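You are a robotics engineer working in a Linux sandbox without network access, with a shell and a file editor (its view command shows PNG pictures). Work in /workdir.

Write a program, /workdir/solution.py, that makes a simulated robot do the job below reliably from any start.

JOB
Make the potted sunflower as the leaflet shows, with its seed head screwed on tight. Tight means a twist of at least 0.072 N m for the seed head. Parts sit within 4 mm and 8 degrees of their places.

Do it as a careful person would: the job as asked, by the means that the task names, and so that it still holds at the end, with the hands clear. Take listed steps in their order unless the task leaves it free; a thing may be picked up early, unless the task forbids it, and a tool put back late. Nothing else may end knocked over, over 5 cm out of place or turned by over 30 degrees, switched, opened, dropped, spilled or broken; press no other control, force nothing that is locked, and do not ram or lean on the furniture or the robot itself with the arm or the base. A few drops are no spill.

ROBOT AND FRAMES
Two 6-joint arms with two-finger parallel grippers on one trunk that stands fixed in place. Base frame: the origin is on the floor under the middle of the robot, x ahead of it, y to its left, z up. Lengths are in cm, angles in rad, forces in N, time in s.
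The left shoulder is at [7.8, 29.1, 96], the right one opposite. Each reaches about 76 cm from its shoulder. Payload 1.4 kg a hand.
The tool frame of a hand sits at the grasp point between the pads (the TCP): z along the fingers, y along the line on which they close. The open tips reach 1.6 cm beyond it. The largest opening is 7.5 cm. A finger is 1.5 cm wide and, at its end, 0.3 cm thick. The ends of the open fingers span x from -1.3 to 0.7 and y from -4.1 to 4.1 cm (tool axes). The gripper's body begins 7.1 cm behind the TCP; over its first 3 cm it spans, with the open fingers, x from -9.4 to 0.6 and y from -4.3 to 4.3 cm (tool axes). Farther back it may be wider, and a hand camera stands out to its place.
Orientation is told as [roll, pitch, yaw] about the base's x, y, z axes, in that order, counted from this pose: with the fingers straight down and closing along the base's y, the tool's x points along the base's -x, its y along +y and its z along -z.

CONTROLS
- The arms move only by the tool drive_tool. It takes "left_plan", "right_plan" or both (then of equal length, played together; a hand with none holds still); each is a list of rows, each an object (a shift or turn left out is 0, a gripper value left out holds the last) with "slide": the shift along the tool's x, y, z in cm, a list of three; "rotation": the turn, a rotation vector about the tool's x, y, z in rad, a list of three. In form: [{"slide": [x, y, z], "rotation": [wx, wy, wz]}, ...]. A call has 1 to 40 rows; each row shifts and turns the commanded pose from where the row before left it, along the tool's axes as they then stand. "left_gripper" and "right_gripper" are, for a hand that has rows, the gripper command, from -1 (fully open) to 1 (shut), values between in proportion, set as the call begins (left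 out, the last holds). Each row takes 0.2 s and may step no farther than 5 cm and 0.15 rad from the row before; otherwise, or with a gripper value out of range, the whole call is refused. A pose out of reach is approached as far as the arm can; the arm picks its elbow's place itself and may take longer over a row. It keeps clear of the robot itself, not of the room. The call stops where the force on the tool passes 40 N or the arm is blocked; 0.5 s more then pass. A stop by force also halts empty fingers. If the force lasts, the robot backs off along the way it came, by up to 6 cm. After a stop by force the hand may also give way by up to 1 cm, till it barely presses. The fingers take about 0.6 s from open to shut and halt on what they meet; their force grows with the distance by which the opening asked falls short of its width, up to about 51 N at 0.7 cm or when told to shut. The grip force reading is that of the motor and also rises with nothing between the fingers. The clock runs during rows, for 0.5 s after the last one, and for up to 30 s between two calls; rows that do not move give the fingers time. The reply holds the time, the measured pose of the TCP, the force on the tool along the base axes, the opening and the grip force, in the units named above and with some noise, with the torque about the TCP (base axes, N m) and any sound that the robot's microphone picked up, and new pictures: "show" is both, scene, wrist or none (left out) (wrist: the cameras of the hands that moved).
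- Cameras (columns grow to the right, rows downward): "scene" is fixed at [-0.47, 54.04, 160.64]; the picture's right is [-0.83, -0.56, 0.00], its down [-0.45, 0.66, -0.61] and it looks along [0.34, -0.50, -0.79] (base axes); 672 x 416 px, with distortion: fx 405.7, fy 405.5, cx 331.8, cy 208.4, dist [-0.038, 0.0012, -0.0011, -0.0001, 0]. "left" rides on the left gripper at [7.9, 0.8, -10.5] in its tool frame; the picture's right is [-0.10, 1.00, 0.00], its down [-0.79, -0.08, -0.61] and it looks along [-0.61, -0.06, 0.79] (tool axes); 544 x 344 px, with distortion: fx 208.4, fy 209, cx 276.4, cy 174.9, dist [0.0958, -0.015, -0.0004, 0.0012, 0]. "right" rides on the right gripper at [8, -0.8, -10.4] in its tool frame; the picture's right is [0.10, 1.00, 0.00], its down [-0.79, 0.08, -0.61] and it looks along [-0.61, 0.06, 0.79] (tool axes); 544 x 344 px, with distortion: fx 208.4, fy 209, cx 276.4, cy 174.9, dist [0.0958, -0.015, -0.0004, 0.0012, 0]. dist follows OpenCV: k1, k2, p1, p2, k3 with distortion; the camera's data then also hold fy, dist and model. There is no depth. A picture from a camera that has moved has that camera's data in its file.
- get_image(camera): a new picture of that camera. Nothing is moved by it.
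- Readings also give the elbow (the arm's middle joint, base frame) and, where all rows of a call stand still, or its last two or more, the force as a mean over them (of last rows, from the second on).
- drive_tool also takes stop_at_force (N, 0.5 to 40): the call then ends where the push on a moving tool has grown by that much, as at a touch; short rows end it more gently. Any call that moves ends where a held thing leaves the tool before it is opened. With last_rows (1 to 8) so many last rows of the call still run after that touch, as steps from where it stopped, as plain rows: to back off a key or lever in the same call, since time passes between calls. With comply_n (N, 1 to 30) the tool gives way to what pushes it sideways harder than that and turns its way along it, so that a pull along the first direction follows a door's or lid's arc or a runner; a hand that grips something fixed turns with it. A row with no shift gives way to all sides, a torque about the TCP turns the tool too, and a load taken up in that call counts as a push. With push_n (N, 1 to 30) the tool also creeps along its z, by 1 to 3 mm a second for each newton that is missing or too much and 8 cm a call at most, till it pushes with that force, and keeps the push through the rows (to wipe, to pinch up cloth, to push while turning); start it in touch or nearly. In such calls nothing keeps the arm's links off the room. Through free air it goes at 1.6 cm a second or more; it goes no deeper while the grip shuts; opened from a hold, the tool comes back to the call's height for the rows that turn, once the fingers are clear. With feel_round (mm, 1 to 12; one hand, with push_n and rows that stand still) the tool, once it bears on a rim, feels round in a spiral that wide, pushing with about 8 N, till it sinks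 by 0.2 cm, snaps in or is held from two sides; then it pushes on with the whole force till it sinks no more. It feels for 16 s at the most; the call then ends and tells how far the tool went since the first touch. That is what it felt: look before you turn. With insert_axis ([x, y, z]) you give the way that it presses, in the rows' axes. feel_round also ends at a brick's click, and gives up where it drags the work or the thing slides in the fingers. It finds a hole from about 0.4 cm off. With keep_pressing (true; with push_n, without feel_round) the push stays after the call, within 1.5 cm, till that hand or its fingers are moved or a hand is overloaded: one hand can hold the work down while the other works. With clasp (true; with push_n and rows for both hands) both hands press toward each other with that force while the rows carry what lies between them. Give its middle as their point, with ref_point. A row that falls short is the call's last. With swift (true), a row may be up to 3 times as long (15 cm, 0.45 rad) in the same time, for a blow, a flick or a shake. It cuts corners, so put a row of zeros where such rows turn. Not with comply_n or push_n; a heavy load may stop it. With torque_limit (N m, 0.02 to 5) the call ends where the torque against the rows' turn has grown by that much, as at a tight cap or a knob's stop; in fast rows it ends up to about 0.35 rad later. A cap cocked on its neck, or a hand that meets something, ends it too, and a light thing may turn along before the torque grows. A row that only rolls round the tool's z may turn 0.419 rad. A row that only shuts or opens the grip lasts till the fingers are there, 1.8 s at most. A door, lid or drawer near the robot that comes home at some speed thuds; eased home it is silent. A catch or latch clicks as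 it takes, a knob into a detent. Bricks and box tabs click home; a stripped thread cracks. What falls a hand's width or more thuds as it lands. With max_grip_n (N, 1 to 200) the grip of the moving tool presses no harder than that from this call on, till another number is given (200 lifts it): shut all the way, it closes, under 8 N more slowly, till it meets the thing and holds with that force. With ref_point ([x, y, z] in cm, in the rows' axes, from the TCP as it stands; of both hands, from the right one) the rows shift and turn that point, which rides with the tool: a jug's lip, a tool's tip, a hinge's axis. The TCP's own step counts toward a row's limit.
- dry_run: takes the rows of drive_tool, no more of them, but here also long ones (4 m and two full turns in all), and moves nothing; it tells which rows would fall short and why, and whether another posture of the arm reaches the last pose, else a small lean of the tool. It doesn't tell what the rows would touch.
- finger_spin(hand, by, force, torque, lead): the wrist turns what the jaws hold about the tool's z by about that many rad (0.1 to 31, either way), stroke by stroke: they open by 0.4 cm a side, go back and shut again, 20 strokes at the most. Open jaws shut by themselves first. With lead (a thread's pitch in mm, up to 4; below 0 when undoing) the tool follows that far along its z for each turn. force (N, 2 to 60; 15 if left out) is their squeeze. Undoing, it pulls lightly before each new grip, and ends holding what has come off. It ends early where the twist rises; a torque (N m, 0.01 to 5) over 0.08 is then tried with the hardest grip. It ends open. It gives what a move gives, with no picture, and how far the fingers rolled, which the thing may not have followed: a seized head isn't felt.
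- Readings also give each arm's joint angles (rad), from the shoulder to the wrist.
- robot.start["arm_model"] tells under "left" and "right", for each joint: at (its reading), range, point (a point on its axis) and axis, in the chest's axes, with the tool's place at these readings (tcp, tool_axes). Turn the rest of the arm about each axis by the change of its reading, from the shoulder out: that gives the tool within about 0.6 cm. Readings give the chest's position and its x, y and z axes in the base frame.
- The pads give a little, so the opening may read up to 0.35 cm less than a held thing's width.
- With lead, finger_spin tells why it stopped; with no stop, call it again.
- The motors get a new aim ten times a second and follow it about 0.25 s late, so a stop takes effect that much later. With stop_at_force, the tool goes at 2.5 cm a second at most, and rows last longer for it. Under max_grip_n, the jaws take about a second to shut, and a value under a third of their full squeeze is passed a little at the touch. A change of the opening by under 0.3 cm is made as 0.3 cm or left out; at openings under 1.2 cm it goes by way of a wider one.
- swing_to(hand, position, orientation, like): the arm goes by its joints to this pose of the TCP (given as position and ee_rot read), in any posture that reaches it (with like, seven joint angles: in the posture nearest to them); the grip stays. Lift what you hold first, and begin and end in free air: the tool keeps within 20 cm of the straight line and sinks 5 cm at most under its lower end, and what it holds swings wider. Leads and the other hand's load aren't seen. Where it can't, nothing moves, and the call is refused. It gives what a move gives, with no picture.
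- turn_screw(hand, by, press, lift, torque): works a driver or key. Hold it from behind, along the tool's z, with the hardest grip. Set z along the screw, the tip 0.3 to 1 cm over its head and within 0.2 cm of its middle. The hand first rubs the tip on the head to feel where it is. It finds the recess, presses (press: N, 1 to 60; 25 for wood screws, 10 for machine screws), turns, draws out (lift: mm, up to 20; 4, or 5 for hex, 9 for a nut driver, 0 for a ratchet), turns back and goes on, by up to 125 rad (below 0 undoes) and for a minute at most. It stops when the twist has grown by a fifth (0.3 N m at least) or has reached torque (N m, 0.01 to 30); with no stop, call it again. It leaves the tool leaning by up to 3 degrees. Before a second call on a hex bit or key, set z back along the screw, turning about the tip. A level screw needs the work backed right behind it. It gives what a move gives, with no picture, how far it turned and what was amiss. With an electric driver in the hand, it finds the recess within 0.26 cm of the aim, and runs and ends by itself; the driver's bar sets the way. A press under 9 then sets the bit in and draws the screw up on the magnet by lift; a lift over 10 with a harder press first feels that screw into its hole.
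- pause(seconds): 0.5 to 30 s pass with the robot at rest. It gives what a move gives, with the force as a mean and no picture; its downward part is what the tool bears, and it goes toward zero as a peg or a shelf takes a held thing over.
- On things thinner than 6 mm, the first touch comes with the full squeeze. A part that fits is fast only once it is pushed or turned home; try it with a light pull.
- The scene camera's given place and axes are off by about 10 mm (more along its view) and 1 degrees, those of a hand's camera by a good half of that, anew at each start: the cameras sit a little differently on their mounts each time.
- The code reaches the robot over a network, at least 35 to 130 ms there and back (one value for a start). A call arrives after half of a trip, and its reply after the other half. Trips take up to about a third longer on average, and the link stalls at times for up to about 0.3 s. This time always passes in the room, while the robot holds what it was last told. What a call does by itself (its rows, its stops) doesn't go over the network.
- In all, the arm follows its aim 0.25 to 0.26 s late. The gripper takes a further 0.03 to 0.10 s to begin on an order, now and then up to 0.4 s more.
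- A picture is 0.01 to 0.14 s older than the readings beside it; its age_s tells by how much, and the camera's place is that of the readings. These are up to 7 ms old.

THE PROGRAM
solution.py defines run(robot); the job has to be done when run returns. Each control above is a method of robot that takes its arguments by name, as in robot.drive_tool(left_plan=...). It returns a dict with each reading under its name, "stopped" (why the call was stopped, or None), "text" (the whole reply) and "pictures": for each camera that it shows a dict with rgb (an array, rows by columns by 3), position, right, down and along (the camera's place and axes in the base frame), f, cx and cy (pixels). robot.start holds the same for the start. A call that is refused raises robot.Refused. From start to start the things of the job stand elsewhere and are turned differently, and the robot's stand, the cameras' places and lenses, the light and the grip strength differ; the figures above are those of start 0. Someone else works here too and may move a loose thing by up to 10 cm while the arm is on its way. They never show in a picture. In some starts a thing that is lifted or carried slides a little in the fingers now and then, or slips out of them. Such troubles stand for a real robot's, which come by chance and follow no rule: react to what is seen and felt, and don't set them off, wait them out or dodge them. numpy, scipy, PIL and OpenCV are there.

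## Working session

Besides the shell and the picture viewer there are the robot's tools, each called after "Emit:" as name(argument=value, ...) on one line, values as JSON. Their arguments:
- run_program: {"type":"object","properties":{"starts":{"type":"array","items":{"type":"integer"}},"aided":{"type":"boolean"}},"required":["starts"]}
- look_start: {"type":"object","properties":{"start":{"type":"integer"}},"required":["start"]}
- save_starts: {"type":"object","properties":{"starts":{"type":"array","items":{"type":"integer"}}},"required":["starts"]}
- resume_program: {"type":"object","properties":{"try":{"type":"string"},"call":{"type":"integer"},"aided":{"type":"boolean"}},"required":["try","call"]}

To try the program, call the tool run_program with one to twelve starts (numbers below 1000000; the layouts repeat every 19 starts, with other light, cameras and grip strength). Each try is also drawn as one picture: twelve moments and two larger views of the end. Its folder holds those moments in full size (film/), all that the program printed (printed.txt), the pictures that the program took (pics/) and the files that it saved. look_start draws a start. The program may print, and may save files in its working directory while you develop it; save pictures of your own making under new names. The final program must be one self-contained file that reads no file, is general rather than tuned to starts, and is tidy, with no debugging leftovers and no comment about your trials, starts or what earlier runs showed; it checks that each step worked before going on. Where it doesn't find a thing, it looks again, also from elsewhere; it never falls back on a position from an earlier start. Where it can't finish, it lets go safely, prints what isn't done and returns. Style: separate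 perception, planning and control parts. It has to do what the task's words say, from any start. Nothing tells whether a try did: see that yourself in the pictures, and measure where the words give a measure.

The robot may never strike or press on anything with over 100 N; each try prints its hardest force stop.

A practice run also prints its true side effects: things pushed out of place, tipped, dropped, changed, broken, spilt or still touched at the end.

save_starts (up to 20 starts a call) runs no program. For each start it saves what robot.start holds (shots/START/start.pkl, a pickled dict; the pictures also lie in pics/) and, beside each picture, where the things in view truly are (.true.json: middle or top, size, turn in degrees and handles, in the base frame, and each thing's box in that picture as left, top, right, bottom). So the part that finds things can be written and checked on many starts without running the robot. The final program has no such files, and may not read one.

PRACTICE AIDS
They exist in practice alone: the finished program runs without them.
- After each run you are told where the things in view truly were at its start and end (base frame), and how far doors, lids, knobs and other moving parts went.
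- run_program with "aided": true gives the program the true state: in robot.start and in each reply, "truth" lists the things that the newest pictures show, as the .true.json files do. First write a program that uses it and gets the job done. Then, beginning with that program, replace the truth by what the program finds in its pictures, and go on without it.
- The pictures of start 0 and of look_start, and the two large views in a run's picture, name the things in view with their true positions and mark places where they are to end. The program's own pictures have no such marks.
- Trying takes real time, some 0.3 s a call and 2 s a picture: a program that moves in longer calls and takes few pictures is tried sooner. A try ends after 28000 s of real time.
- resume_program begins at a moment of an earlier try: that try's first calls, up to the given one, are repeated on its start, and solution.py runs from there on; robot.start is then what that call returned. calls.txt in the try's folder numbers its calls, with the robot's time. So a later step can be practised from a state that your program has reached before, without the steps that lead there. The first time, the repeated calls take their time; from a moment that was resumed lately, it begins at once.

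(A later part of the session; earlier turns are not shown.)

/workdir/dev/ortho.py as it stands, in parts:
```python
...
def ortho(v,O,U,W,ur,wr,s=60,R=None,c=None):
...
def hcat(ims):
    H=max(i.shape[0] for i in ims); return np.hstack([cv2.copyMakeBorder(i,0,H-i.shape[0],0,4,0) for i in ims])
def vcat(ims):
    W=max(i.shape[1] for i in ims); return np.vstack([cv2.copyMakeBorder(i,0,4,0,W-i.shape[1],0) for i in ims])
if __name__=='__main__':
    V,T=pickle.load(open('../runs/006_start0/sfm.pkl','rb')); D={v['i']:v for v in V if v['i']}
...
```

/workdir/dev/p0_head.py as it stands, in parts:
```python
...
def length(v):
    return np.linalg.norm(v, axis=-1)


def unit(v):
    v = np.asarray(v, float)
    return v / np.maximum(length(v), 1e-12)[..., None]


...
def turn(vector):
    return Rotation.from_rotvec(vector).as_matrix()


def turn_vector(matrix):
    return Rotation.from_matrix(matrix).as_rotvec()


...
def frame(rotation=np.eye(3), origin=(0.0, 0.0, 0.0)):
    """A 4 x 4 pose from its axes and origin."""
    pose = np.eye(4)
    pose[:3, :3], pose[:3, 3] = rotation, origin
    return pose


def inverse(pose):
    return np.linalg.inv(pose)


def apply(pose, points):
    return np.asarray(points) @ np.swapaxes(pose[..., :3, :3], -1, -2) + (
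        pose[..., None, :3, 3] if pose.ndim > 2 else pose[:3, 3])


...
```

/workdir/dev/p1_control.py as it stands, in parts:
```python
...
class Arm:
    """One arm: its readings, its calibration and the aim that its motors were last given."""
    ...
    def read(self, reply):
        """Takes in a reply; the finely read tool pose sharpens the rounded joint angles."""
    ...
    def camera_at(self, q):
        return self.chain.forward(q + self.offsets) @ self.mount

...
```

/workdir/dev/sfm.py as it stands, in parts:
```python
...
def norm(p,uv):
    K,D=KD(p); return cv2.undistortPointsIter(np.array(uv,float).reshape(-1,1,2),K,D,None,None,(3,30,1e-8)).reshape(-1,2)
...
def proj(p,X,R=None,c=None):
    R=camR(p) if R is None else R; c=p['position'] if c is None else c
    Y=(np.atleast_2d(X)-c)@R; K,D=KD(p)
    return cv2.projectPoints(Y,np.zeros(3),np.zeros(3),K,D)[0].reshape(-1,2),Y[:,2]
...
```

View /workdir/v/a.png

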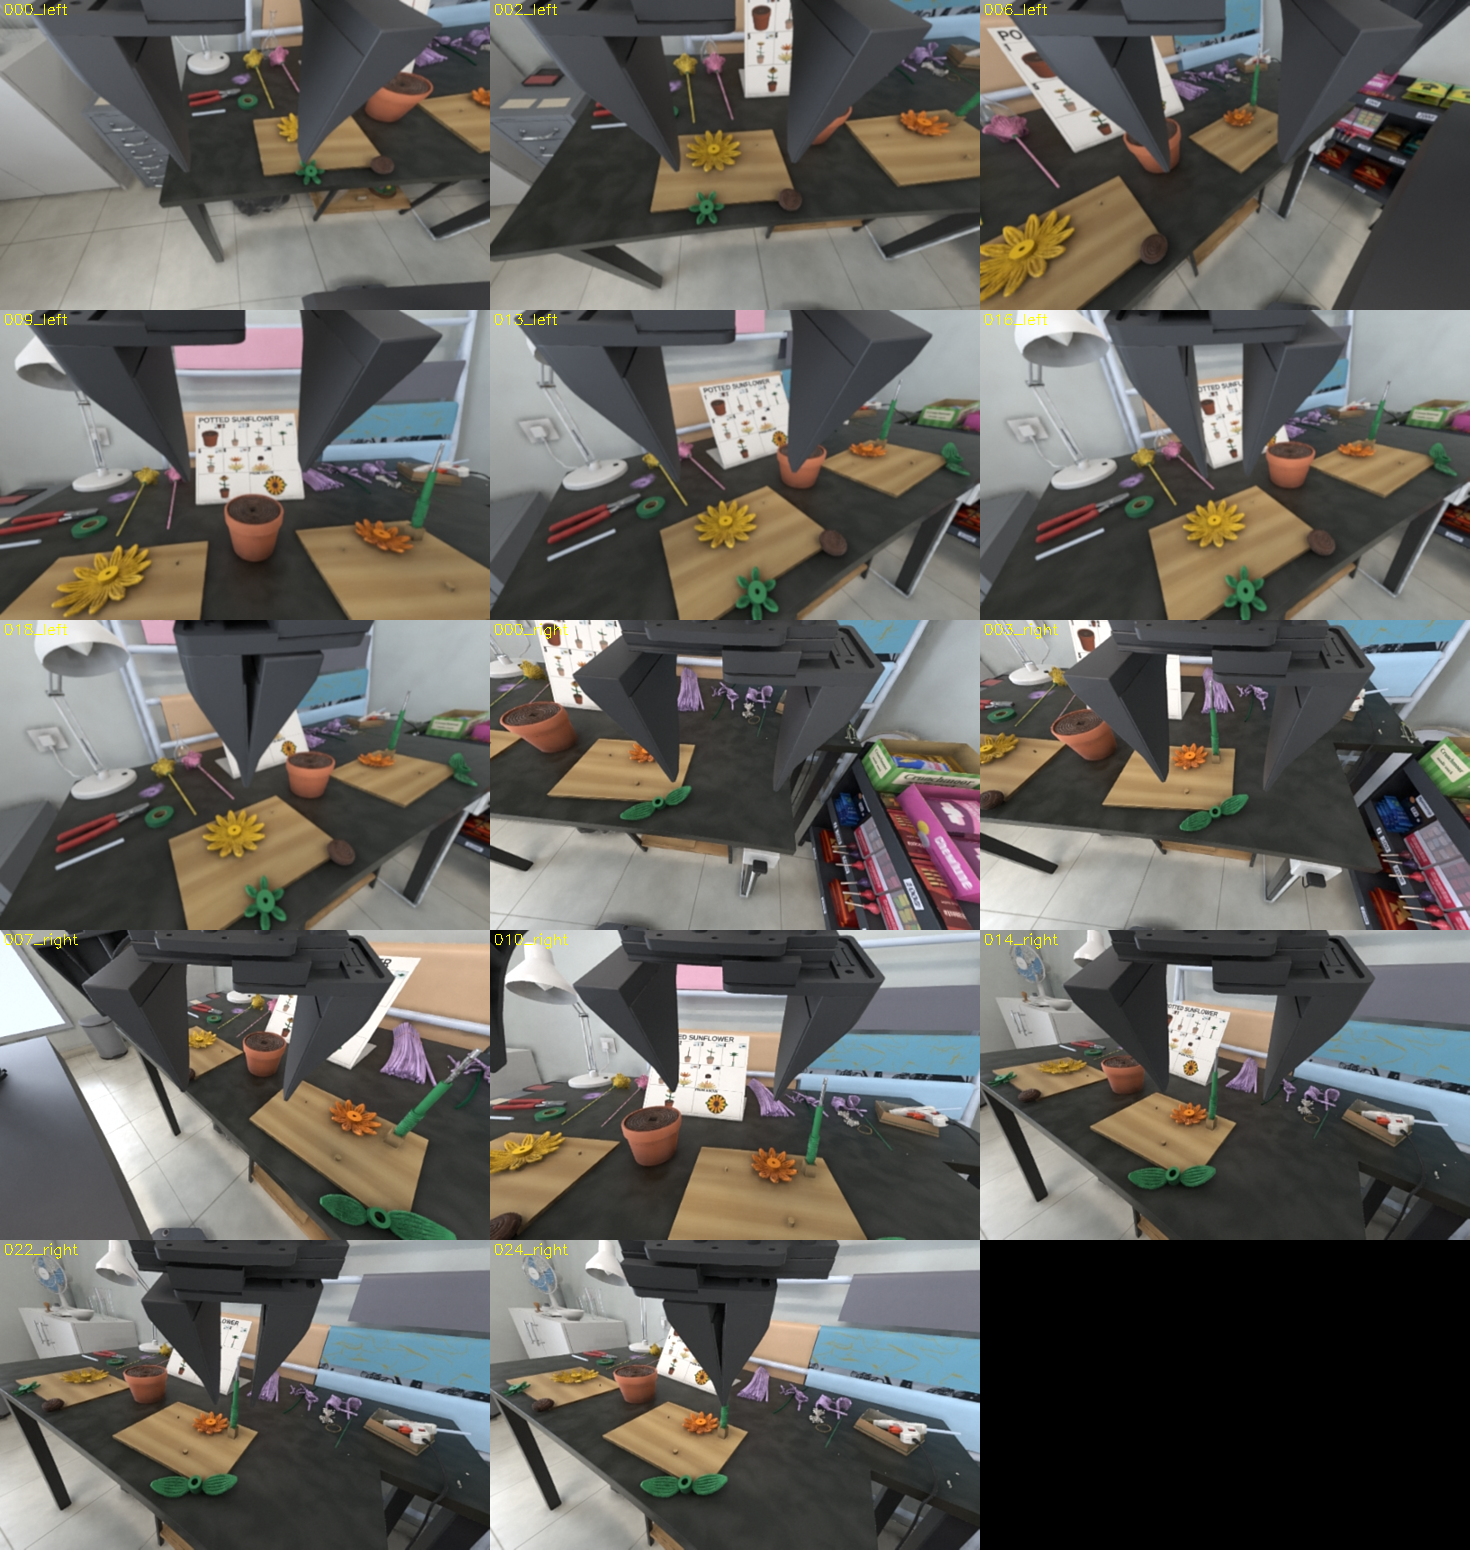

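```bash
cd /workdir/dev; cat > t.py <<'E'
import pickle,numpy as np,cv2,json,glob
S,L=pickle.load(open('../runs/008_start1/log.pkl','rb'))
print({k:(v if k!='rgb' else v.shape) for k,v in L[0]['pic'].items()})
print(S.keys()); print(S['truth'].keys() if isinstance(S['truth'],dict) else S['truth'][:2])
rows=[]
for n in (1,4,7,10,11,13):
    S,L=pickle.load(open(f'../runs/008_start{n}/log.pkl','rb'))
    r=[]
    for a in ('left','right'):
        ims=np.array([l['pic']['rgb'] for l in L if l['arm']==a and l['opening']>7]+[S['pictures'][a]['rgb']])
        r.append(ims.max(0)[::-1,::-1,::-1][:240])
    rows.append(np.hstack(r))
cv2.imwrite('../v/a.png',np.vstack(rows[:4]))
E
python t.py
```

```text
{'position': array([ 21.94,  30.92, 110.61]), 'right': array([ 0.0984,  0.9951, -0.004 ]), 'down': array([ 0.7873, -0.0754,  0.612 ]), 'along': array([ 0.6088, -0.0634, -0.7908]), 'f': 208.4, 'cx': 276.4, 'cy': 174.9, 'fy': 209.0, 'dist': array([ 0.0958, -0.015 , -0.0004,  0.0012,  0.    ]), 'model': 'radial', 'age_s': 0.017, 'rgb': (344, 544, 3)}
dict_keys(['stopped', 'text', 'clock', 'left_position', 'left_ee_rot', 'left_ft_force', 'left_moment', 'left_grip_width', 'left_grip_force', 'left_joint angles', 'left_elbow', 'right_position', 'right_ee_rot', 'right_ft_force', 'right_moment', 'right_grip_width', 'right_grip_force', 'right_joint angles', 'right_elbow', 'chest position', 'chest axes', 'truth', 'pictures', 'arm_model'])
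[{'name': 'plaster-filled flower pot', 'centre': [55.5, 7.5, 79.4], 'size': [11.4, 11.4, 8.8], 'yaw': 14.0, 'tilt': 0, 'foot_top_z': [75.0, 83.8]}, {'name': 'sunflower stem', 'centre': [54.0, -25.0, 85.6], 'size': [1.7, 1.7, 19.6], 'yaw': -87.0, 'tilt': 0, 'foot_top_z': [75.8, 95.4]}]
```

View /workdir/v/a.png

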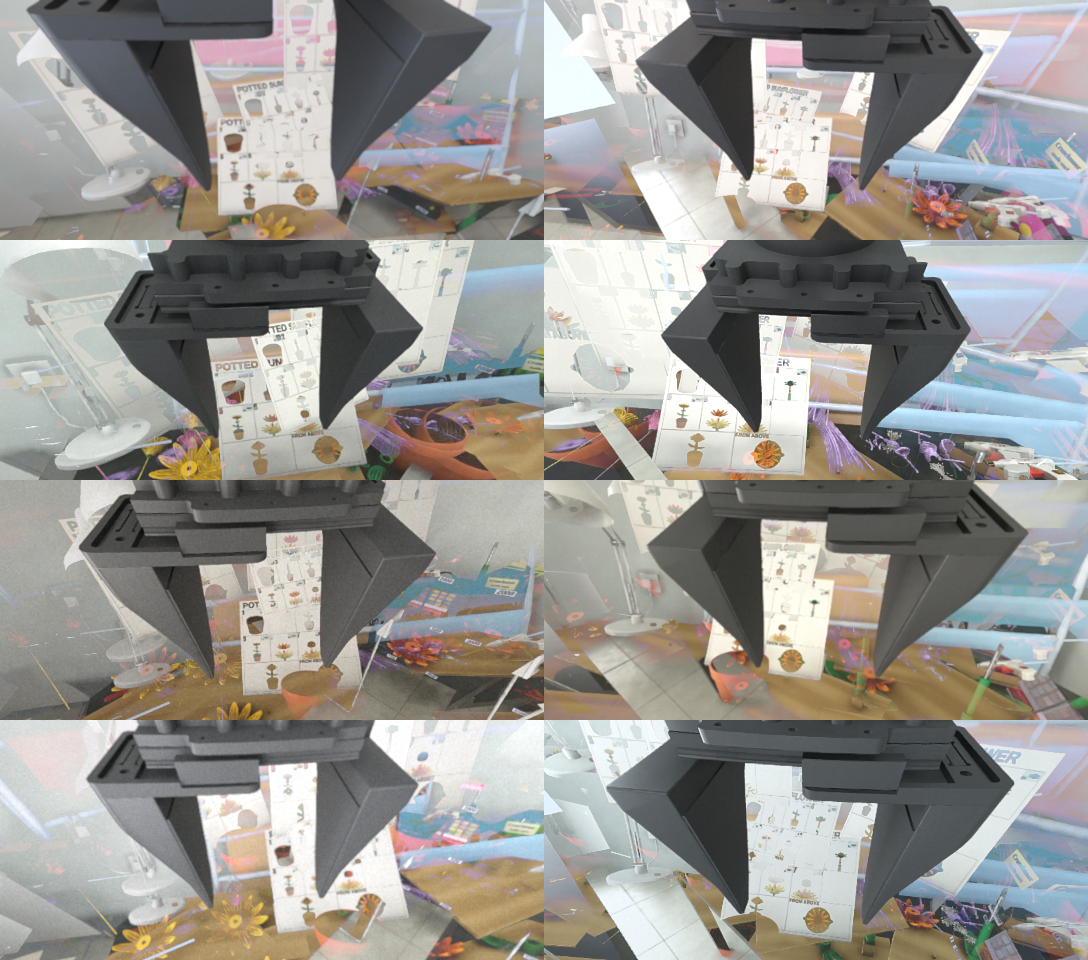

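```bash
cd /workdir/dev; cat > t.py <<'E'
import pickle,numpy as np,cv2,json,glob
rows=[]
for n,a in ((10,'right'),(4,'right')):
    S,L=pickle.load(open(f'../runs/008_start{n}/log.pkl','rb'))
    r=[]
    ims=np.array([l['pic']['rgb'] for l in L if l['arm']==a and l['opening']>7]+[S['pictures'][a]['rgb']])
    r.append(ims.max(0)[::-1,::-1,::-1][0:215,50:450])
    r+= [l['pic']['rgb'][::-1,::-1,::-1][0:215,140:360] for l in L if l['arm']==a and l['opening']<7][-1:]
    print([l['opening'] for l in L if l['arm']==a])
    rows.append(np.hstack(r))
im=np.vstack(rows); im=(255*(im/255.)**0.6).astype(np.uint8)
cv2.imwrite('../v/a.png',cv2.resize(im,None,fx=2.5,fy=2.5,interpolation=cv2.INTER_CUBIC))
E
python t.py
```

```text
[7.51, 7.51, 7.51, 7.51, 2.49, 0.0]
[7.49, 7.49, 7.49, 7.49, 2.56, 0.0]
```

View /workdir/v/a.png

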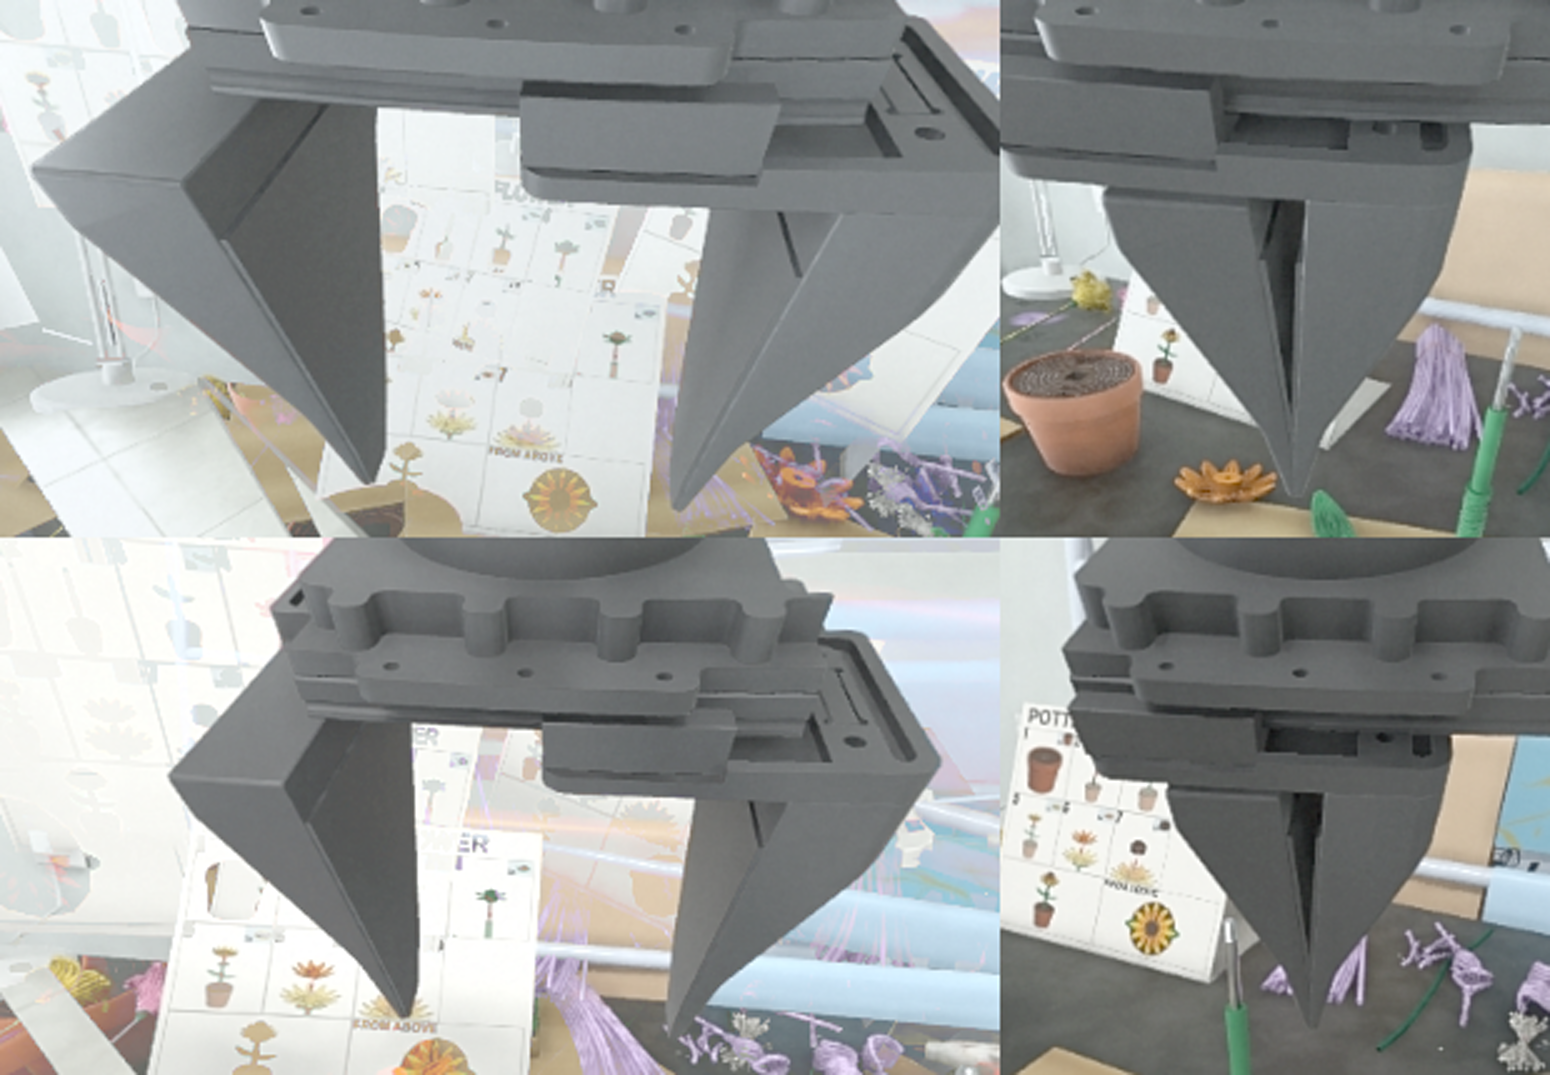

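```bash
cd /workdir/dev; cat > t.py <<'E'
import pickle,numpy as np,cv2,json,glob
out=[]
for n in (1,4,7,10,11,13):
    S,L=pickle.load(open(f'../runs/008_start{n}/log.pkl','rb'))
    for a in ('left','right'):
        ims=[l['pic']['rgb'] for l in L if l['arm']==a]
        im=ims[-1].astype(float)
        f=np.median(im[290:330,250:330].reshape(-1,3),0)
        allp=np.vstack([i.reshape(-1,3) for i in ims]).astype(float)
        sat=(allp.max(1)-allp.min(1))/(allp.max(1)+1); g=allp[(sat<0.2)&(allp.max(1)>60)&(allp.max(1)<240)].mean(0)
        print(n,a,f,np.round(f/f[1],3),np.round(g/g[1],3))
        px=np.vstack([i[:230].reshape(-1,3) for i in ims]).astype(np.float32)/(g/g[1]).astype(np.float32)
        hsv=cv2.cvtColor(px[None]/255,cv2.COLOR_RGB2HSV)[0]
        H,_,_=np.histogram2d(1-hsv[:,1],(hsv[:,0]+20)%360,bins=(100,200),range=((0,1),(0,200)))
        H=np.clip(np.log1p(H)*40,0,255).astype(np.uint8); H=cv2.applyColorMap(cv2.resize(H,None,fx=2.4,fy=2.4,interpolation=0),cv2.COLORMAP_INFERNO)
        for h in range(0,180,10): cv2.line(H,(int((h+20)*2.4),0),(int((h+20)*2.4),8 if h%50 else 240),(90,90,90))
        for s in range(2,10,2): cv2.line(H,(0,s*24),(480,s*24),(60,60,60))
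        out.append(H)
cv2.imwrite('../v/a.png',np.vstack([np.hstack(out[i:i+3]) for i in range(0,12,3)]))
E
python t.py
```

```text
1 left [70. 74. 79.] [0.946 1.    1.068] [0.983 1.    1.002]
1 right [37. 38. 39.] [0.974 1.    1.026] [0.995 1.    0.996]
4 left [43. 45. 46.] [0.956 1.    1.022] [0.962 1.    0.978]
4 right [50. 52. 52.] [0.962 1.    1.   ] [0.966 1.    0.993]
7 left [61. 60. 59.] [1.017 1.    0.983] [1.011 1.    0.949]
7 right [53. 53. 50.] [1.    1.    0.943] [1.005 1.    0.927]
10 left [89. 91. 92.] [0.978 1.    1.011] [0.983 1.    0.982]
10 right [51. 55. 56.] [0.927 1.    1.018] [0.946 1.    0.998]
11 left [68. 70. 71.] [0.971 1.    1.014] [0.963 1.    0.995]
11 right [55. 57. 59.] [0.965 1.    1.035] [0.979 1.    1.011]
13 left [64. 63. 62.] [1.016 1.    0.984] [1.01  1.    0.949]
13 right [47. 45. 44.] [1.044 1.    0.978] [1.031 1.    0.96 ]
```

View /workdir/v/a.png

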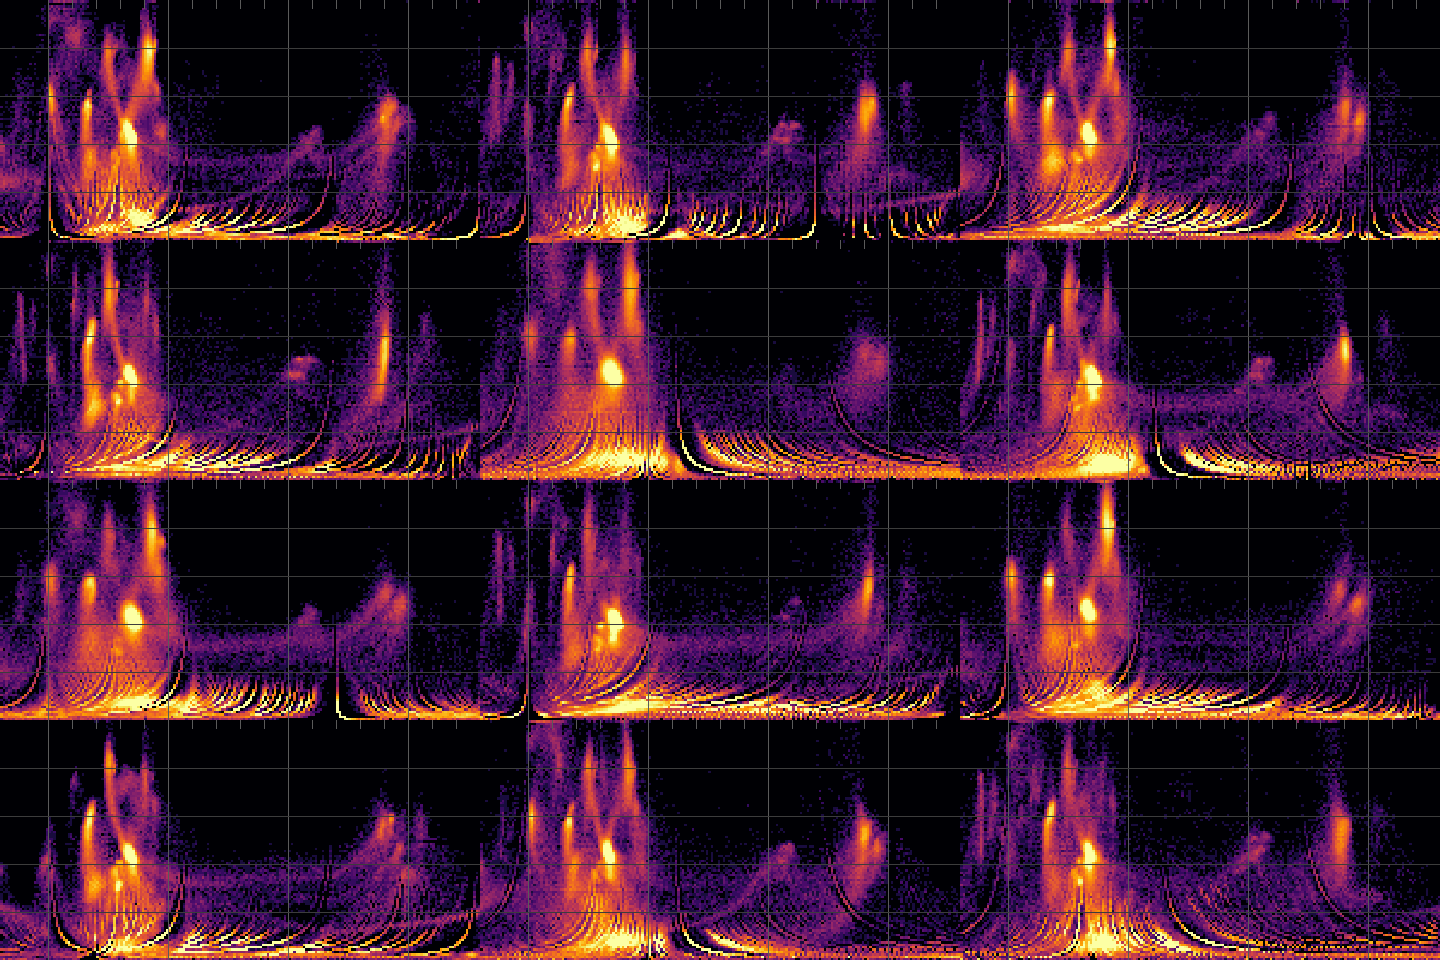

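```bash
cd /workdir/dev; cat > t.py <<'E'
from ortho import *
V,T=pickle.load(open('../runs/006_start0/sfm.pkl','rb')); D={v['i']:v for v in V if v['i']}
obj={'large':([33.9,37.6,76.6],7),'small':([42.6,-14.9,76.6],5.5),'calyx':([46.3,27.9,76.4],4),'leaf':([41.5,-31.4,76.9],8),'seed':([33.6,19.8,76.7],3)}
rows=[]
for k,(O,r) in obj.items():
    O=np.array(O); c=[]
    for i,v in D.items():
        if k=='seed' and i>=24: continue
        d=O-v['ct']; uv,z=proj(v['pic'],O[None],v['Rt'],v['ct'])
        if z[0]>0 and 60<uv[0,0]<484 and 30<uv[0,1]<200: c.append((np.linalg.norm(d),i,np.degrees(np.arcsin(-d[2]/np.linalg.norm(d)))))
    c.sort(); print(k,[(i,round(d),round(e)) for d,i,e in c[:9]])
    near=c[:7]; near.sort(key=lambda t:t[2]); ims=[]
    for d,i,e in (near[0],near[len(near)//2],near[-1]):
        v=D[i]; dd=O-v['ct']; U=np.cross(dd,[0,0,1]); U/=np.linalg.norm(U); W=np.cross(U,dd); W/=np.linalg.norm(W)
        ims.append(ortho(v,O,U,W,(-r,r),(-r*.62,r*.62),250/r))
    rows.append(hcat(ims))
cv2.imwrite('../v/a.png',vcat(rows))
E
python t.py
```

```text
large [(19, 12, 42), (20, 14, 45), (18, 14, 54), (17, 17, 64), (21, 18, 52), (16, 24, 71), (3, 36, 67), (4, 36, 67), (2, 36, 67)]
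small [(40, 13, 43), (39, 15, 54), (38, 17, 64), (41, 19, 50), (37, 24, 72), (34, 26, 23), (30, 30, 50), (47, 36, 38), (7, 42, 52)]
calyx [(12, 12, 41), (13, 13, 48), (11, 14, 53), (14, 17, 52), (10, 18, 63), (20, 22, 27), (26, 23, 23), (28, 24, 38), (25, 24, 30)]
leaf [(33, 13, 42), (34, 13, 45), (30, 24, 70), (7, 38, 59), (5, 38, 59), (6, 38, 59), (8, 38, 59), (47, 50, 26), (10, 63, 14)]
seed [(23, 23, 70), (21, 28, 31), (16, 29, 51), (3, 36, 64), (2, 36, 64), (4, 36, 64), (1, 37, 64)]
```

View /workdir/v/a.png

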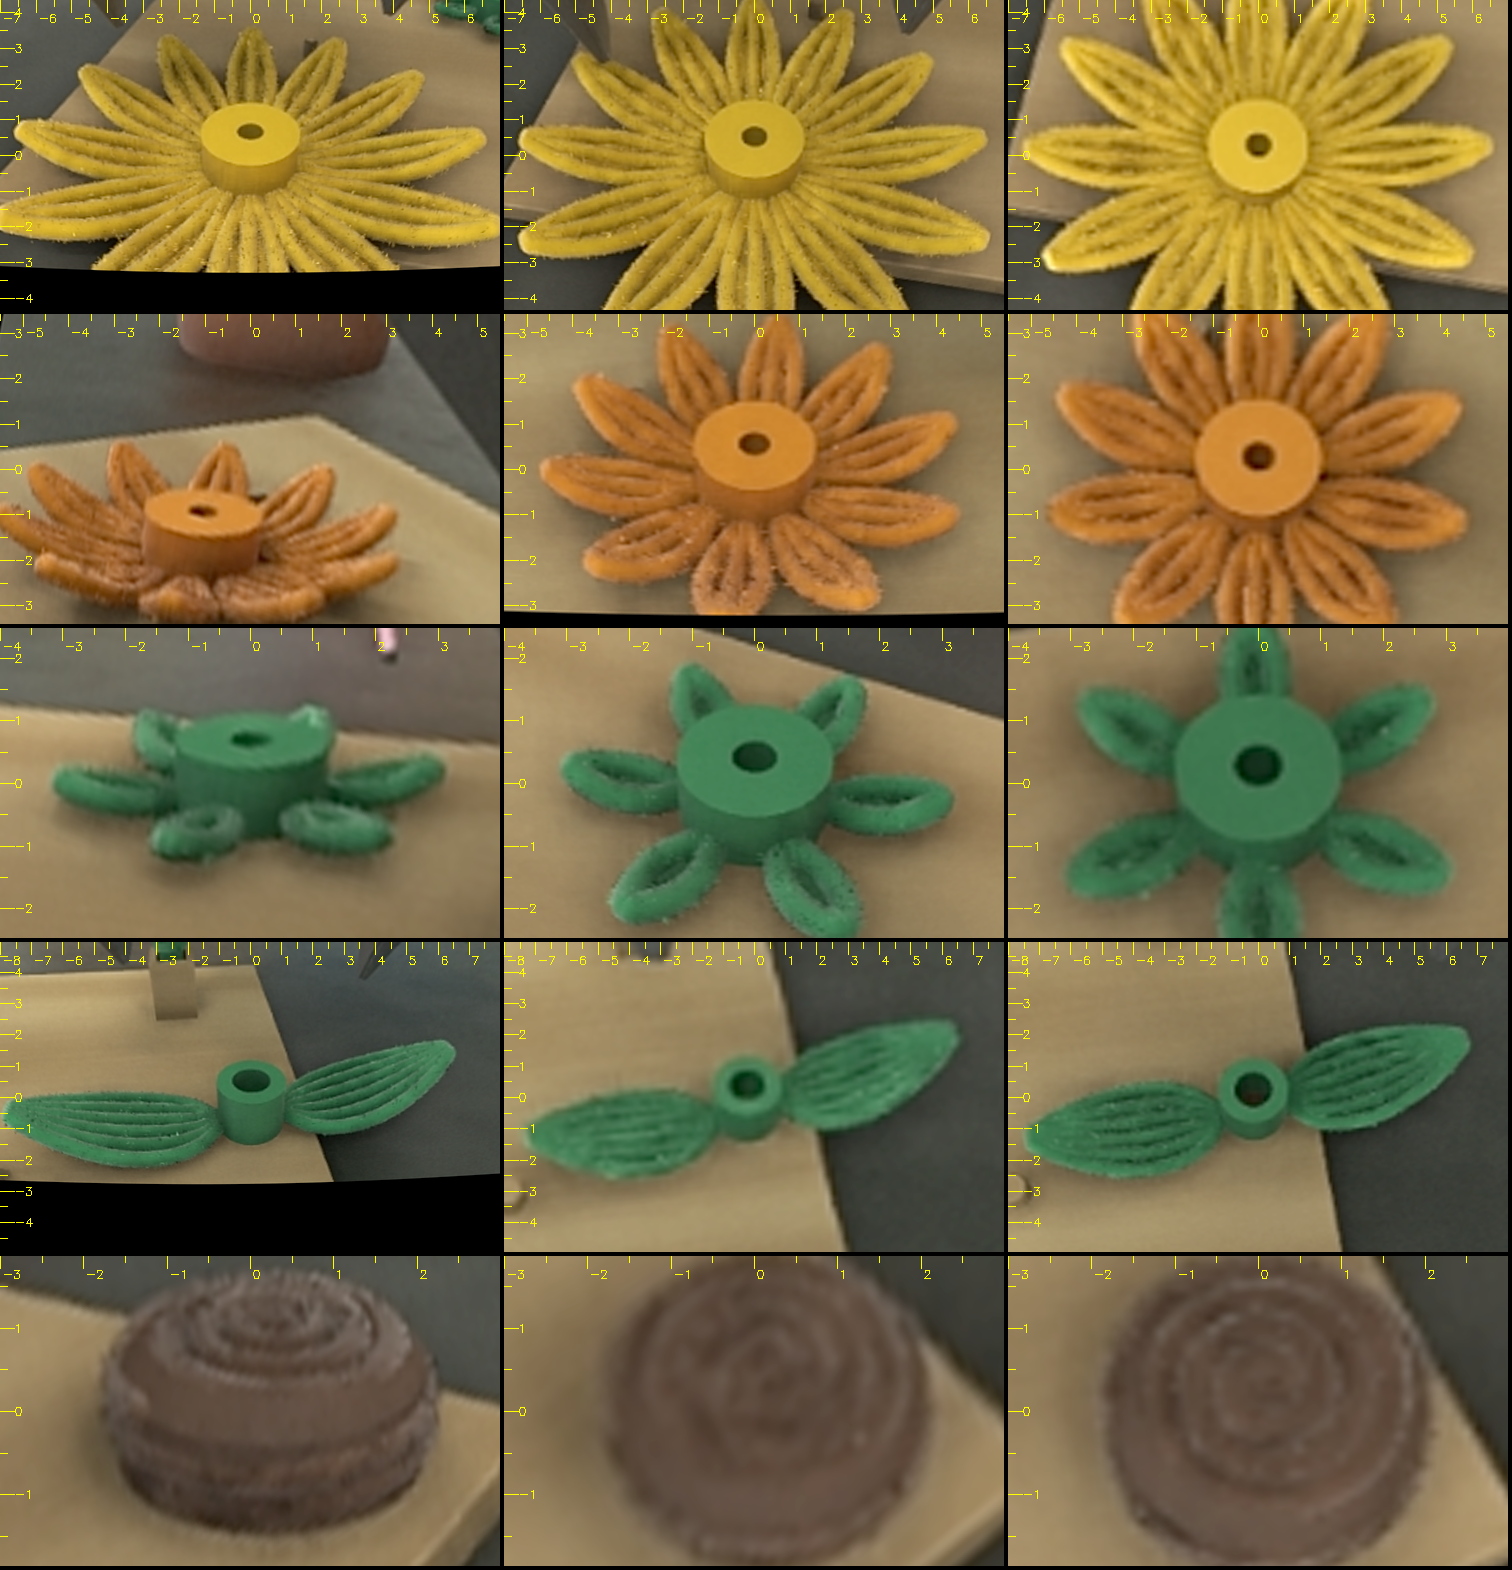

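```bash
cd /workdir/dev; cat > p3_vision.py <<'E'
# ============================================================================= perception

# hue (degrees), saturation and brightness ranges after white balance
COLOURS = {
    "terracotta": ((8, 22.5), (0.44, 0.78), (0.15, 2)),
    "brown": ((0, 27), (0.2, 0.5), (0.04, 0.58)),
    "orange": ((18, 31.5), (0.63, 2), (0.15, 2)),
    "wood": ((28.5, 41), (0.3, 0.6), (0.2, 2)),
    "yellow": ((36, 52), (0.6, 2), (0.15, 2)),
    "green": ((105, 170), (0.3, 2), (0.08, 2)),
    "dark": ((-90, 400), (-1, 0.2), (-1, 0.42)),
}


def camera_frame(picture):
    axes = np.transpose([picture["right"], picture["down"], picture["along"]])
    return frame(turn(turn_vector(axes)), picture["position"])


class View:
    """A hand camera's picture with its lens and the joint readings it was taken at."""

    def __init__(self, picture, arm):
        self.arm, self.q, self.opening = arm, arm.q.copy(), arm.opening
        self.focal = np.array([picture["f"], picture.get("fy", picture["f"])])
        self.centre = np.array([picture["cx"], picture["cy"]])
        self.distortion = np.array(picture.get("dist", np.zeros(5)), float)
        rgb = np.asarray(picture["rgb"], np.float32) / 255
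        top = rgb.max(-1)
        grey = rgb[(top - rgb.min(-1) < 0.2 * top) & (top > 0.1) & (top < 0.95)].mean(0)
        self.rgb = cv2.GaussianBlur(rgb * (grey[1] / grey), (0, 0), 0.6)
        self.hidden = np.zeros(top.shape, np.uint8)
        self.shares = {}

    @property
    def camera(self):
        return self.arm.camera_at(self.q)

    def share(self, colour):
        """How well each pixel has this colour, from 0 to 1."""
        if colour not in self.shares:
            hsv = cv2.cvtColor(cv2.GaussianBlur(self.rgb, (0, 0), 0.6), cv2.COLOR_RGB2HSV)
            hsv[..., 0] = (hsv[..., 0] + 30) % 360 - 30
            low, high = np.float32(COLOURS[colour]).T
            inside = np.minimum(hsv - low, high - hsv) / np.float32([3, 0.08, 0.06])
            self.shares[colour] = np.clip(inside.min(-1) + 0.5, 0, 1)
        return self.shares[colour]

    def pixels(self, points):
        """Where points in the camera's frame show."""
        flat = points[..., :2] / np.maximum(points[..., 2:], 0.2)
        k1, k2, p1, p2, k3 = self.distortion
        x, y = np.moveaxis(np.clip(flat, -2, 2), -1, 0)
        rr = np.minimum(x * x + y * y, 3.0)
        skew = np.stack([2 * p1 * x * y + p2 * (rr + 2 * x * x), p1 * (rr + 2 * y * y) + 2 * p2 * x * y], -1)
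        return (flat * (1 + rr * (k1 + rr * (k2 + rr * k3)))[..., None] + skew) * self.focal + self.centre

    def pixels_of(self, points):
        """Where points in the base frame show."""
        return self.pixels(apply(inverse(self.camera), points))

    @staticmethod
    def sample(image, pixels, outside=0.0):
        spots = np.float32(pixels).reshape(len(pixels), -1, 2)
        values = cv2.remap(image, spots, None, cv2.INTER_LINEAR, borderValue=(outside,) * 3)
        return values.reshape(pixels.shape[:-1] + image.shape[2:])

    def rims(self, placement, pieces, spacing=2.5):
        """For each convex piece: points round its outline, their pixels and outward normals."""
        for piece in pieces:
            local = apply(placement, piece)
            if local[:, 2].min() < 0.5:
                continue
            flat = local[:, :2] / local[:, 2:] * self.focal
            order = cv2.convexHull(np.float32(flat), returnPoints=False)[:, 0]
            order = np.r_[order, order[0]]
            sides = np.diff(flat[order], axis=0)
            along = np.r_[0, np.cumsum(length(sides))]
            at = np.linspace(0, along[-1], int(np.clip(along[-1] / spacing, 8, 250)) + 1)
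            at = (at[1:] + at[:-1]) / 2
            points = np.transpose([np.interp(at, along, axis) for axis in piece[order].T])
            normals = unit(sides[np.searchsorted(along, at) - 1]) @ [[0, -1], [1, 0]]
            yield points, self.pixels(apply(placement, points)), normals

    def cover(self, placement, pieces):
        """The pixels that convex pieces cover."""
        mask = np.zeros_like(self.hidden)
        for _, pixels, _ in self.rims(placement, pieces):
            cv2.fillPoly(mask, [np.int32(np.clip(pixels, -9999, 9999) * 8)], 255, shift=3)
        return mask

    def hide(self, placement, pieces):
        self.hidden = self.hidden | cv2.dilate(self.cover(placement, pieces), np.ones((5, 5), np.uint8))

    def outline(self, placement, pieces):
        """Points, pixels and normals along what can be seen of the pieces' joint outline."""
        rims = list(self.rims(placement, pieces))
        if not rims:
            return np.zeros((0, 3)), np.zeros((0, 2)), np.zeros((0, 2))
        points, pixels, normals = map(np.vstack, zip(*rims))
        covered = self.sample(self.cover(placement, pieces), pixels + 2.5 * normals, 255)
        free = (covered < 64) & (self.sample(self.hidden, pixels, 255) < 64)
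        return points[free], pixels[free], normals[free]

    def edges(self, pixels, normals, reach, colour, kind):
        """How far along each normal the best edge of this kind lies, and how clear it is."""
        steps = np.arange(-reach - 2.5, reach + 2.6, 0.5)
        spots = pixels[:, None] + steps[:, None] * normals[:, None]
        rgb, share = self.sample(self.rgb, spots), self.sample(self.share(colour), spots)
        blocked = self.sample(self.hidden, spots, 255) > 128
        change, within, beyond = rgb[:, 3:-7] - rgb[:, 7:-3], share[:, :-10], share[:, 10:]
        strength, match = {
            "outline": (length(change), within * (1 - beyond)),
            "lighter": (np.maximum(change.sum(-1), 0) / 1.7, within),
            "darker": (np.maximum(-change.sum(-1), 0) / 1.7, np.maximum(within, beyond)),
            "any": (length(change), 1 - within),
        }[kind]
        steps, match = steps[5:-5], match * ~(blocked[:, :-10] | blocked[:, 10:])
        before, middle, after = strength[:, :-2], strength[:, 1:-1], strength[:, 2:]
        score = np.minimum(middle, 0.15) * match[:, 1:-1] * ((middle >= before) & (middle > after))
        best = np.arange(len(pixels)), np.argmax(score / (1 + (steps[1:-1] / reach) ** 2), axis=1)
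        bend = np.maximum(2 * middle[best] - before[best] - after[best], 1e-6)
        offsets = steps[1:-1][best[1]] + np.clip(0.25 * (after[best] - before[best]) / bend, -0.3, 0.3)
        return offsets, np.clip(score[best] / 0.04 - 0.3, 0, 1)


@dataclass
class Contour:
    """An edge to look for: the joint outline of convex pieces."""
    pieces: list
    colour: str
    kind: str = "outline"
    worth: float = 12.0  # as how many independent half-pixel readings it counts


def least_misfit(misfit, weights, x, prior, scale, rounds=3):
    """Robust Gauss-Newton steps from x, with a zero-mean prior; gives x and its covariance."""
    for _ in range(rounds):
        errors = misfit(x)
        slopes = np.transpose([(misfit(x + 1e-5 * step) - errors) / 1e-5 for step in np.eye(len(x))])
        weighted = slopes.T * (weights / (1 + (errors / scale) ** 2))
        covariance = np.linalg.inv(weighted @ slopes + prior)
        x = x - covariance @ (weighted @ errors + prior @ x)
    return x, covariance


def fit_contours(sightings, placements, covariance, reaches):
    """Finds the x that lays contours on the pictures' edges.

    sightings are (view, contour) pairs, and placements(x) gives each contour's pose in its
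    camera.  Gives x, its covariance and the share of each visible contour that lies on an edge.
    """
    x, prior = np.zeros(len(covariance)), np.linalg.inv(covariance)
    for reach in reaches:
        matches, weights = [], []
        for (view, contour), placement in zip(sightings, placements(x)):
            points, pixels, normals = view.outline(placement, contour.pieces)
            offsets, clear = (view.edges(pixels, normals, reach, contour.colour, contour.kind)
                              if len(points) else (np.zeros(0), np.zeros(0)))
            matches.append((view, points, normals, np.sum(pixels * normals, -1) + offsets))
            weights.append(clear)

        def misfits(x):
            return [np.sum(view.pixels(apply(placement, points)) * normals, -1) - target
                    for (view, points, normals, target), placement in zip(matches, placements(x))]

        worth = [4 * clear * contour.worth / max(len(clear), 2 * contour.worth)
                 for clear, (_, contour) in zip(weights, sightings)]
        x, covariance = least_misfit(lambda x: np.concatenate(misfits(x)), np.concatenate(worth), x, prior,
                                     max(0.7, reach / 3), rounds=2)
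    return x, covariance, [clear * (np.abs(errors) < 1.3) for clear, errors in zip(weights, misfits(x))]
E
cat > lib.py <<'E'
import os,pickle,glob,json,time
from scipy.optimize import least_squares
_d=os.path.dirname(os.path.abspath(__file__))
for _f in sorted(glob.glob(_d+'/p[0-9]_*.py')):
    if 'tmp' not in _f: exec(compile(open(_f).read(),_f,'exec'))
np.set_printoptions(precision=3,suppress=True,linewidth=170)
def load(path):
    S,L=pickle.load(open(path,'rb')); A={n:Arm(S,n) for n in ('left','right')}; V=[]
    for l in L:
        a=A[l['arm']]; a.q=l['q']; a.opening=l['opening']; v=View(l['pic'],a); v.log=l; V.append(v)
    return S,A,V
def show(view,items=(),scale=2,crop=None,gamma=0.75):
    "items: (pixels,colour)"
    im=(255*np.clip(view.rgb[...,::-1],0,1)**gamma).astype(np.uint8)
    x0,y0,x1,y1=crop or (0,0,im.shape[1],im.shape[0]); x0=max(int(x0),0); y0=max(int(y0),0)
    im=im[y0:int(y1),x0:int(x1)]
    if im.size==0: return np.zeros((10,10,3),np.uint8)
    im=cv2.resize(im,None,fx=scale,fy=scale,interpolation=cv2.INTER_CUBIC)
    for px,c in items:
        for p in px:
            if np.all(np.abs(p)<5000): cv2.circle(im,tuple(np.int32(((p-[x0,y0]+0.5)*scale-0.5)*8)),8,c,-1,cv2.LINE_AA,3)
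    return im[::-1,::-1].copy()
def hcat(ims):
    H=max(i.shape[0] for i in ims); return np.hstack([cv2.copyMakeBorder(i,0,H-i.shape[0],0,3,0) for i in ims])
def vcat(ims):
    W=max(i.shape[1] for i in ims); return np.vstack([cv2.copyMakeBorder(i,0,3,0,W-i.shape[1],0) for i in ims])
def grid(ims,n,out='../v/a.png'): cv2.imwrite(out,vcat([hcat(ims[i:i+n]) for i in range(0,len(ims),n)]))
def nudged(P,x): return P@frame(turn(x[3:6]),x[:3])
def hulldist(view,placement,pieces,px):
    "signed pixel distance of points to the union"
    best=np.full(len(px),1e9)
    for piece in pieces:
        p=view.pixels(apply(placement,piece)); loc=apply(placement,piece); fl=loc[:,:2]/loc[:,2:]
        o=cv2.convexHull(np.float32(fl*200),returnPoints=False)[:,0]; h=fl[o]*200; s=np.roll(h,-1,0)-h; n=unit(s)@[[0,-1],[1,0]]
        best=np.minimum(best,(px@n.T-np.sum(h*n,1)).max(1))
    return best
def undist(view,px):
    K=np.array([[view.focal[0],0,view.centre[0]],[0,view.focal[1],view.centre[1]],[0,0,1]])
    return cv2.undistortPoints(px[:,None].astype(float),K,view.distortion)[:,0]*200
E
cat > fing.py <<'E'
from lib import *
# z, back x, front x, inner y, outer y
SEC=np.array([[1.6,0.7,-0.2,0,0.3],[0,0.7,-1.1,0.03,0.6],[-2.0,0.7,-2.2,0.08,1.3],[-4.0,0.7,-4.6,0.13,2.1],[-6.0,0.7,-9,0.18,2.6]])
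def fingers(sec,op):
    out=[]
    for s in (1,-1):
        R=[np.array([[b,s*(op/2+i),z],[b,s*(op/2+o),z],[f,s*(op/2+i),z],[f,s*(op/2+i+0.25),z]]) for z,b,f,i,o in sec]
        out+=[np.vstack(p) for p in zip(R,R[1:])]
    return out
BODY=[np.array([[x,y,z] for x in (0.9,-9.4) for y in (-7,7) for z in (-5.0,-7)])]
D=[]
for n in (1,4,7,10,11,13):
    S,A,V=load(f'../runs/008_start{n}/log.pkl')
    for a in A.values():
        vs=[v for v in V if v.arm is a]; comp=vs[0]; comp.rgb=np.max([v.rgb for v in vs[:4]],0)
        D.append(dict(a=a,v=[comp,vs[4],vs[5]],x=np.zeros(6)))
if __name__=='__main__':
  sec=SEC.copy()
  for it in range(5):
    data=[]
    for d in D:
        M=d['a'].given_mount
        for v in d['v']: v.hidden[:]=0; v.hide(inverse(nudged(M,d['x'])),BODY)
        sg=[(v,Contour(fingers(sec,v.opening),'dark','darker',30)) for v in d['v']]
        x,C,sup=fit_contours(sg,lambda x:[inverse(nudged(M,x))]*3,np.diag([.7,.7,.7,.012,.012,.012])**2,(25,15,8,5,3,2)); d['x']=x
        for v,c in sg:
            P,px,nr=v.outline(inverse(nudged(M,x)),c.pieces); o,w=v.edges(px,nr,4 if it<3 else 2.5,'dark','darker')
            data.append((d,v,undist(v,(px+o[:,None]*nr)[w>0.9]),(px+o[:,None]*nr)[w>0.9]))
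    def unpack(p):
        s=SEC.copy(); s[:4,2]+=p[:4]; s[:4,4]+=p[4:8]; s[4,2]+=p[8]; s[4,4]+=p[9]; s[0,1]+=p[10]; return s
    def res(p):
        s=unpack(p); X=p[11:].reshape(-1,6); r=[p[:11]/1.0,(X/[.6,.6,.6,.01,.01,.01]).ravel()*1.0]
        for k,(d,v,u,_) in enumerate(data): 
            e=hulldist(v,inverse(nudged(d['a'].given_mount,X[k//3])),fingers(s,v.opening),u); r.append(np.sign(e)*np.sqrt(np.log1p((e/0.6)**2)))
        return np.concatenate(r)
    if it==0: p=np.r_[np.zeros(11),np.concatenate([d['x'] for d in D])]
    else: p[11:]=np.concatenate([d['x'] for d in D])
    o=least_squares(res,p,max_nfev=4,x_scale='jac'); p=o.x; sec=unpack(p); print(np.median(np.abs(o.fun)),sec.tolist() if 0 else '\n',sec)
    for d,x in zip(D,p[11:].reshape(-1,6)): d['x']=x
  X=p[11:].reshape(-1,6); print(X,X.mean(0),X.std(0))
  ims=[]
  for d,v,u,e in data[:3]+data[21:24]+data[15:18]:
    ims.append(show(v,[(v.outline(inverse(nudged(d['a'].given_mount,d['x'])),fingers(sec,v.opening))[1],(0,0,255))],1.6,(110,130,440,344)))
  grid(ims,3)
E
time python fing.py
```

```text
0.5318621137088803 
 [[ 1.6    0.636 -0.59   0.     0.297]
 [ 0.     0.7   -2.072  0.03   0.399]
 [-2.     0.7   -3.389  0.08   1.068]
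 [-4.     0.7   -4.711  0.13   1.923]
 [-6.     0.7   -8.952  0.18   2.681]]
0.5063557474225089 
 [[ 1.6    0.558 -0.719  0.     0.275]
 [ 0.     0.7   -2.183  0.03   0.343]
 [-2.     0.7   -3.575  0.08   0.954]
 [-4.     0.7   -4.624  0.13   1.821]
 [-6.     0.7   -9.     0.18   2.621]]
0.4547677516844665 
 [[ 1.6    0.492 -0.67   0.     0.278]
 [ 0.     0.7   -2.16   0.03   0.316]
 [-2.     0.7   -3.562  0.08   0.892]
 [-4.     0.7   -4.717  0.13   1.76 ]
 [-6.     0.7   -9.     0.18   2.57 ]]
0.42317127469880345 
 [[ 1.6    0.45  -0.625  0.     0.285]
 [ 0.     0.7   -2.135  0.03   0.301]
 [-2.     0.7   -3.543  0.08   0.862]
 [-4.     0.7   -4.694  0.13   1.73 ]
 [-6.     0.7   -9.     0.18   2.545]]Traceback (most recent call last):
  File "/workdir/dev/fing.py", line 28, in <module>
    data.append((d,v,undist(v,(px+o[:,None]*nr)[w>0.9]),(px+o[:,None]*nr)[w>0.9]))
                     ~~~~~~^^^^^^^^^^^^^^^^^^^^^^^^^^^^
  File "/workdir/dev/lib.py", line 39, in undist
    return cv2.undistortPoints(px[:,None].astype(float),K,view.distortion)[:,0]*200
           ~~~~~~~~~~~~~~~~~~~^^^^^^^^^^^^^^^^^^^^^^^^^^^^^^^^^^^^^^^^^^^^
cv2.error: OpenCV(4.12.0) /io/opencv/modules/calib3d/src/undistort.dispatch.cpp:347: error: (-215:Assertion failed) CV_IS_MAT(_src) && CV_IS_MAT(_dst) && (_src->rows == 1 || _src->cols == 1) && (_dst->rows == 1 || _dst->cols == 1) && _src->cols + _src->rows - 1 == _dst->rows + _dst->cols - 1 && (CV_MAT_TYPE(_src->type) == CV_32FC2 || CV_MAT_TYPE(_src->type) == CV_64FC2) && (CV_MAT_TYPE(_dst->type) == CV_32FC2 || CV_MAT_TYPE(_dst->type) == CV_64FC2) in function 'cvUndistortPointsInternal'


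real	0m47.900s
user	0m48.083s
sys	0m0.512s
```

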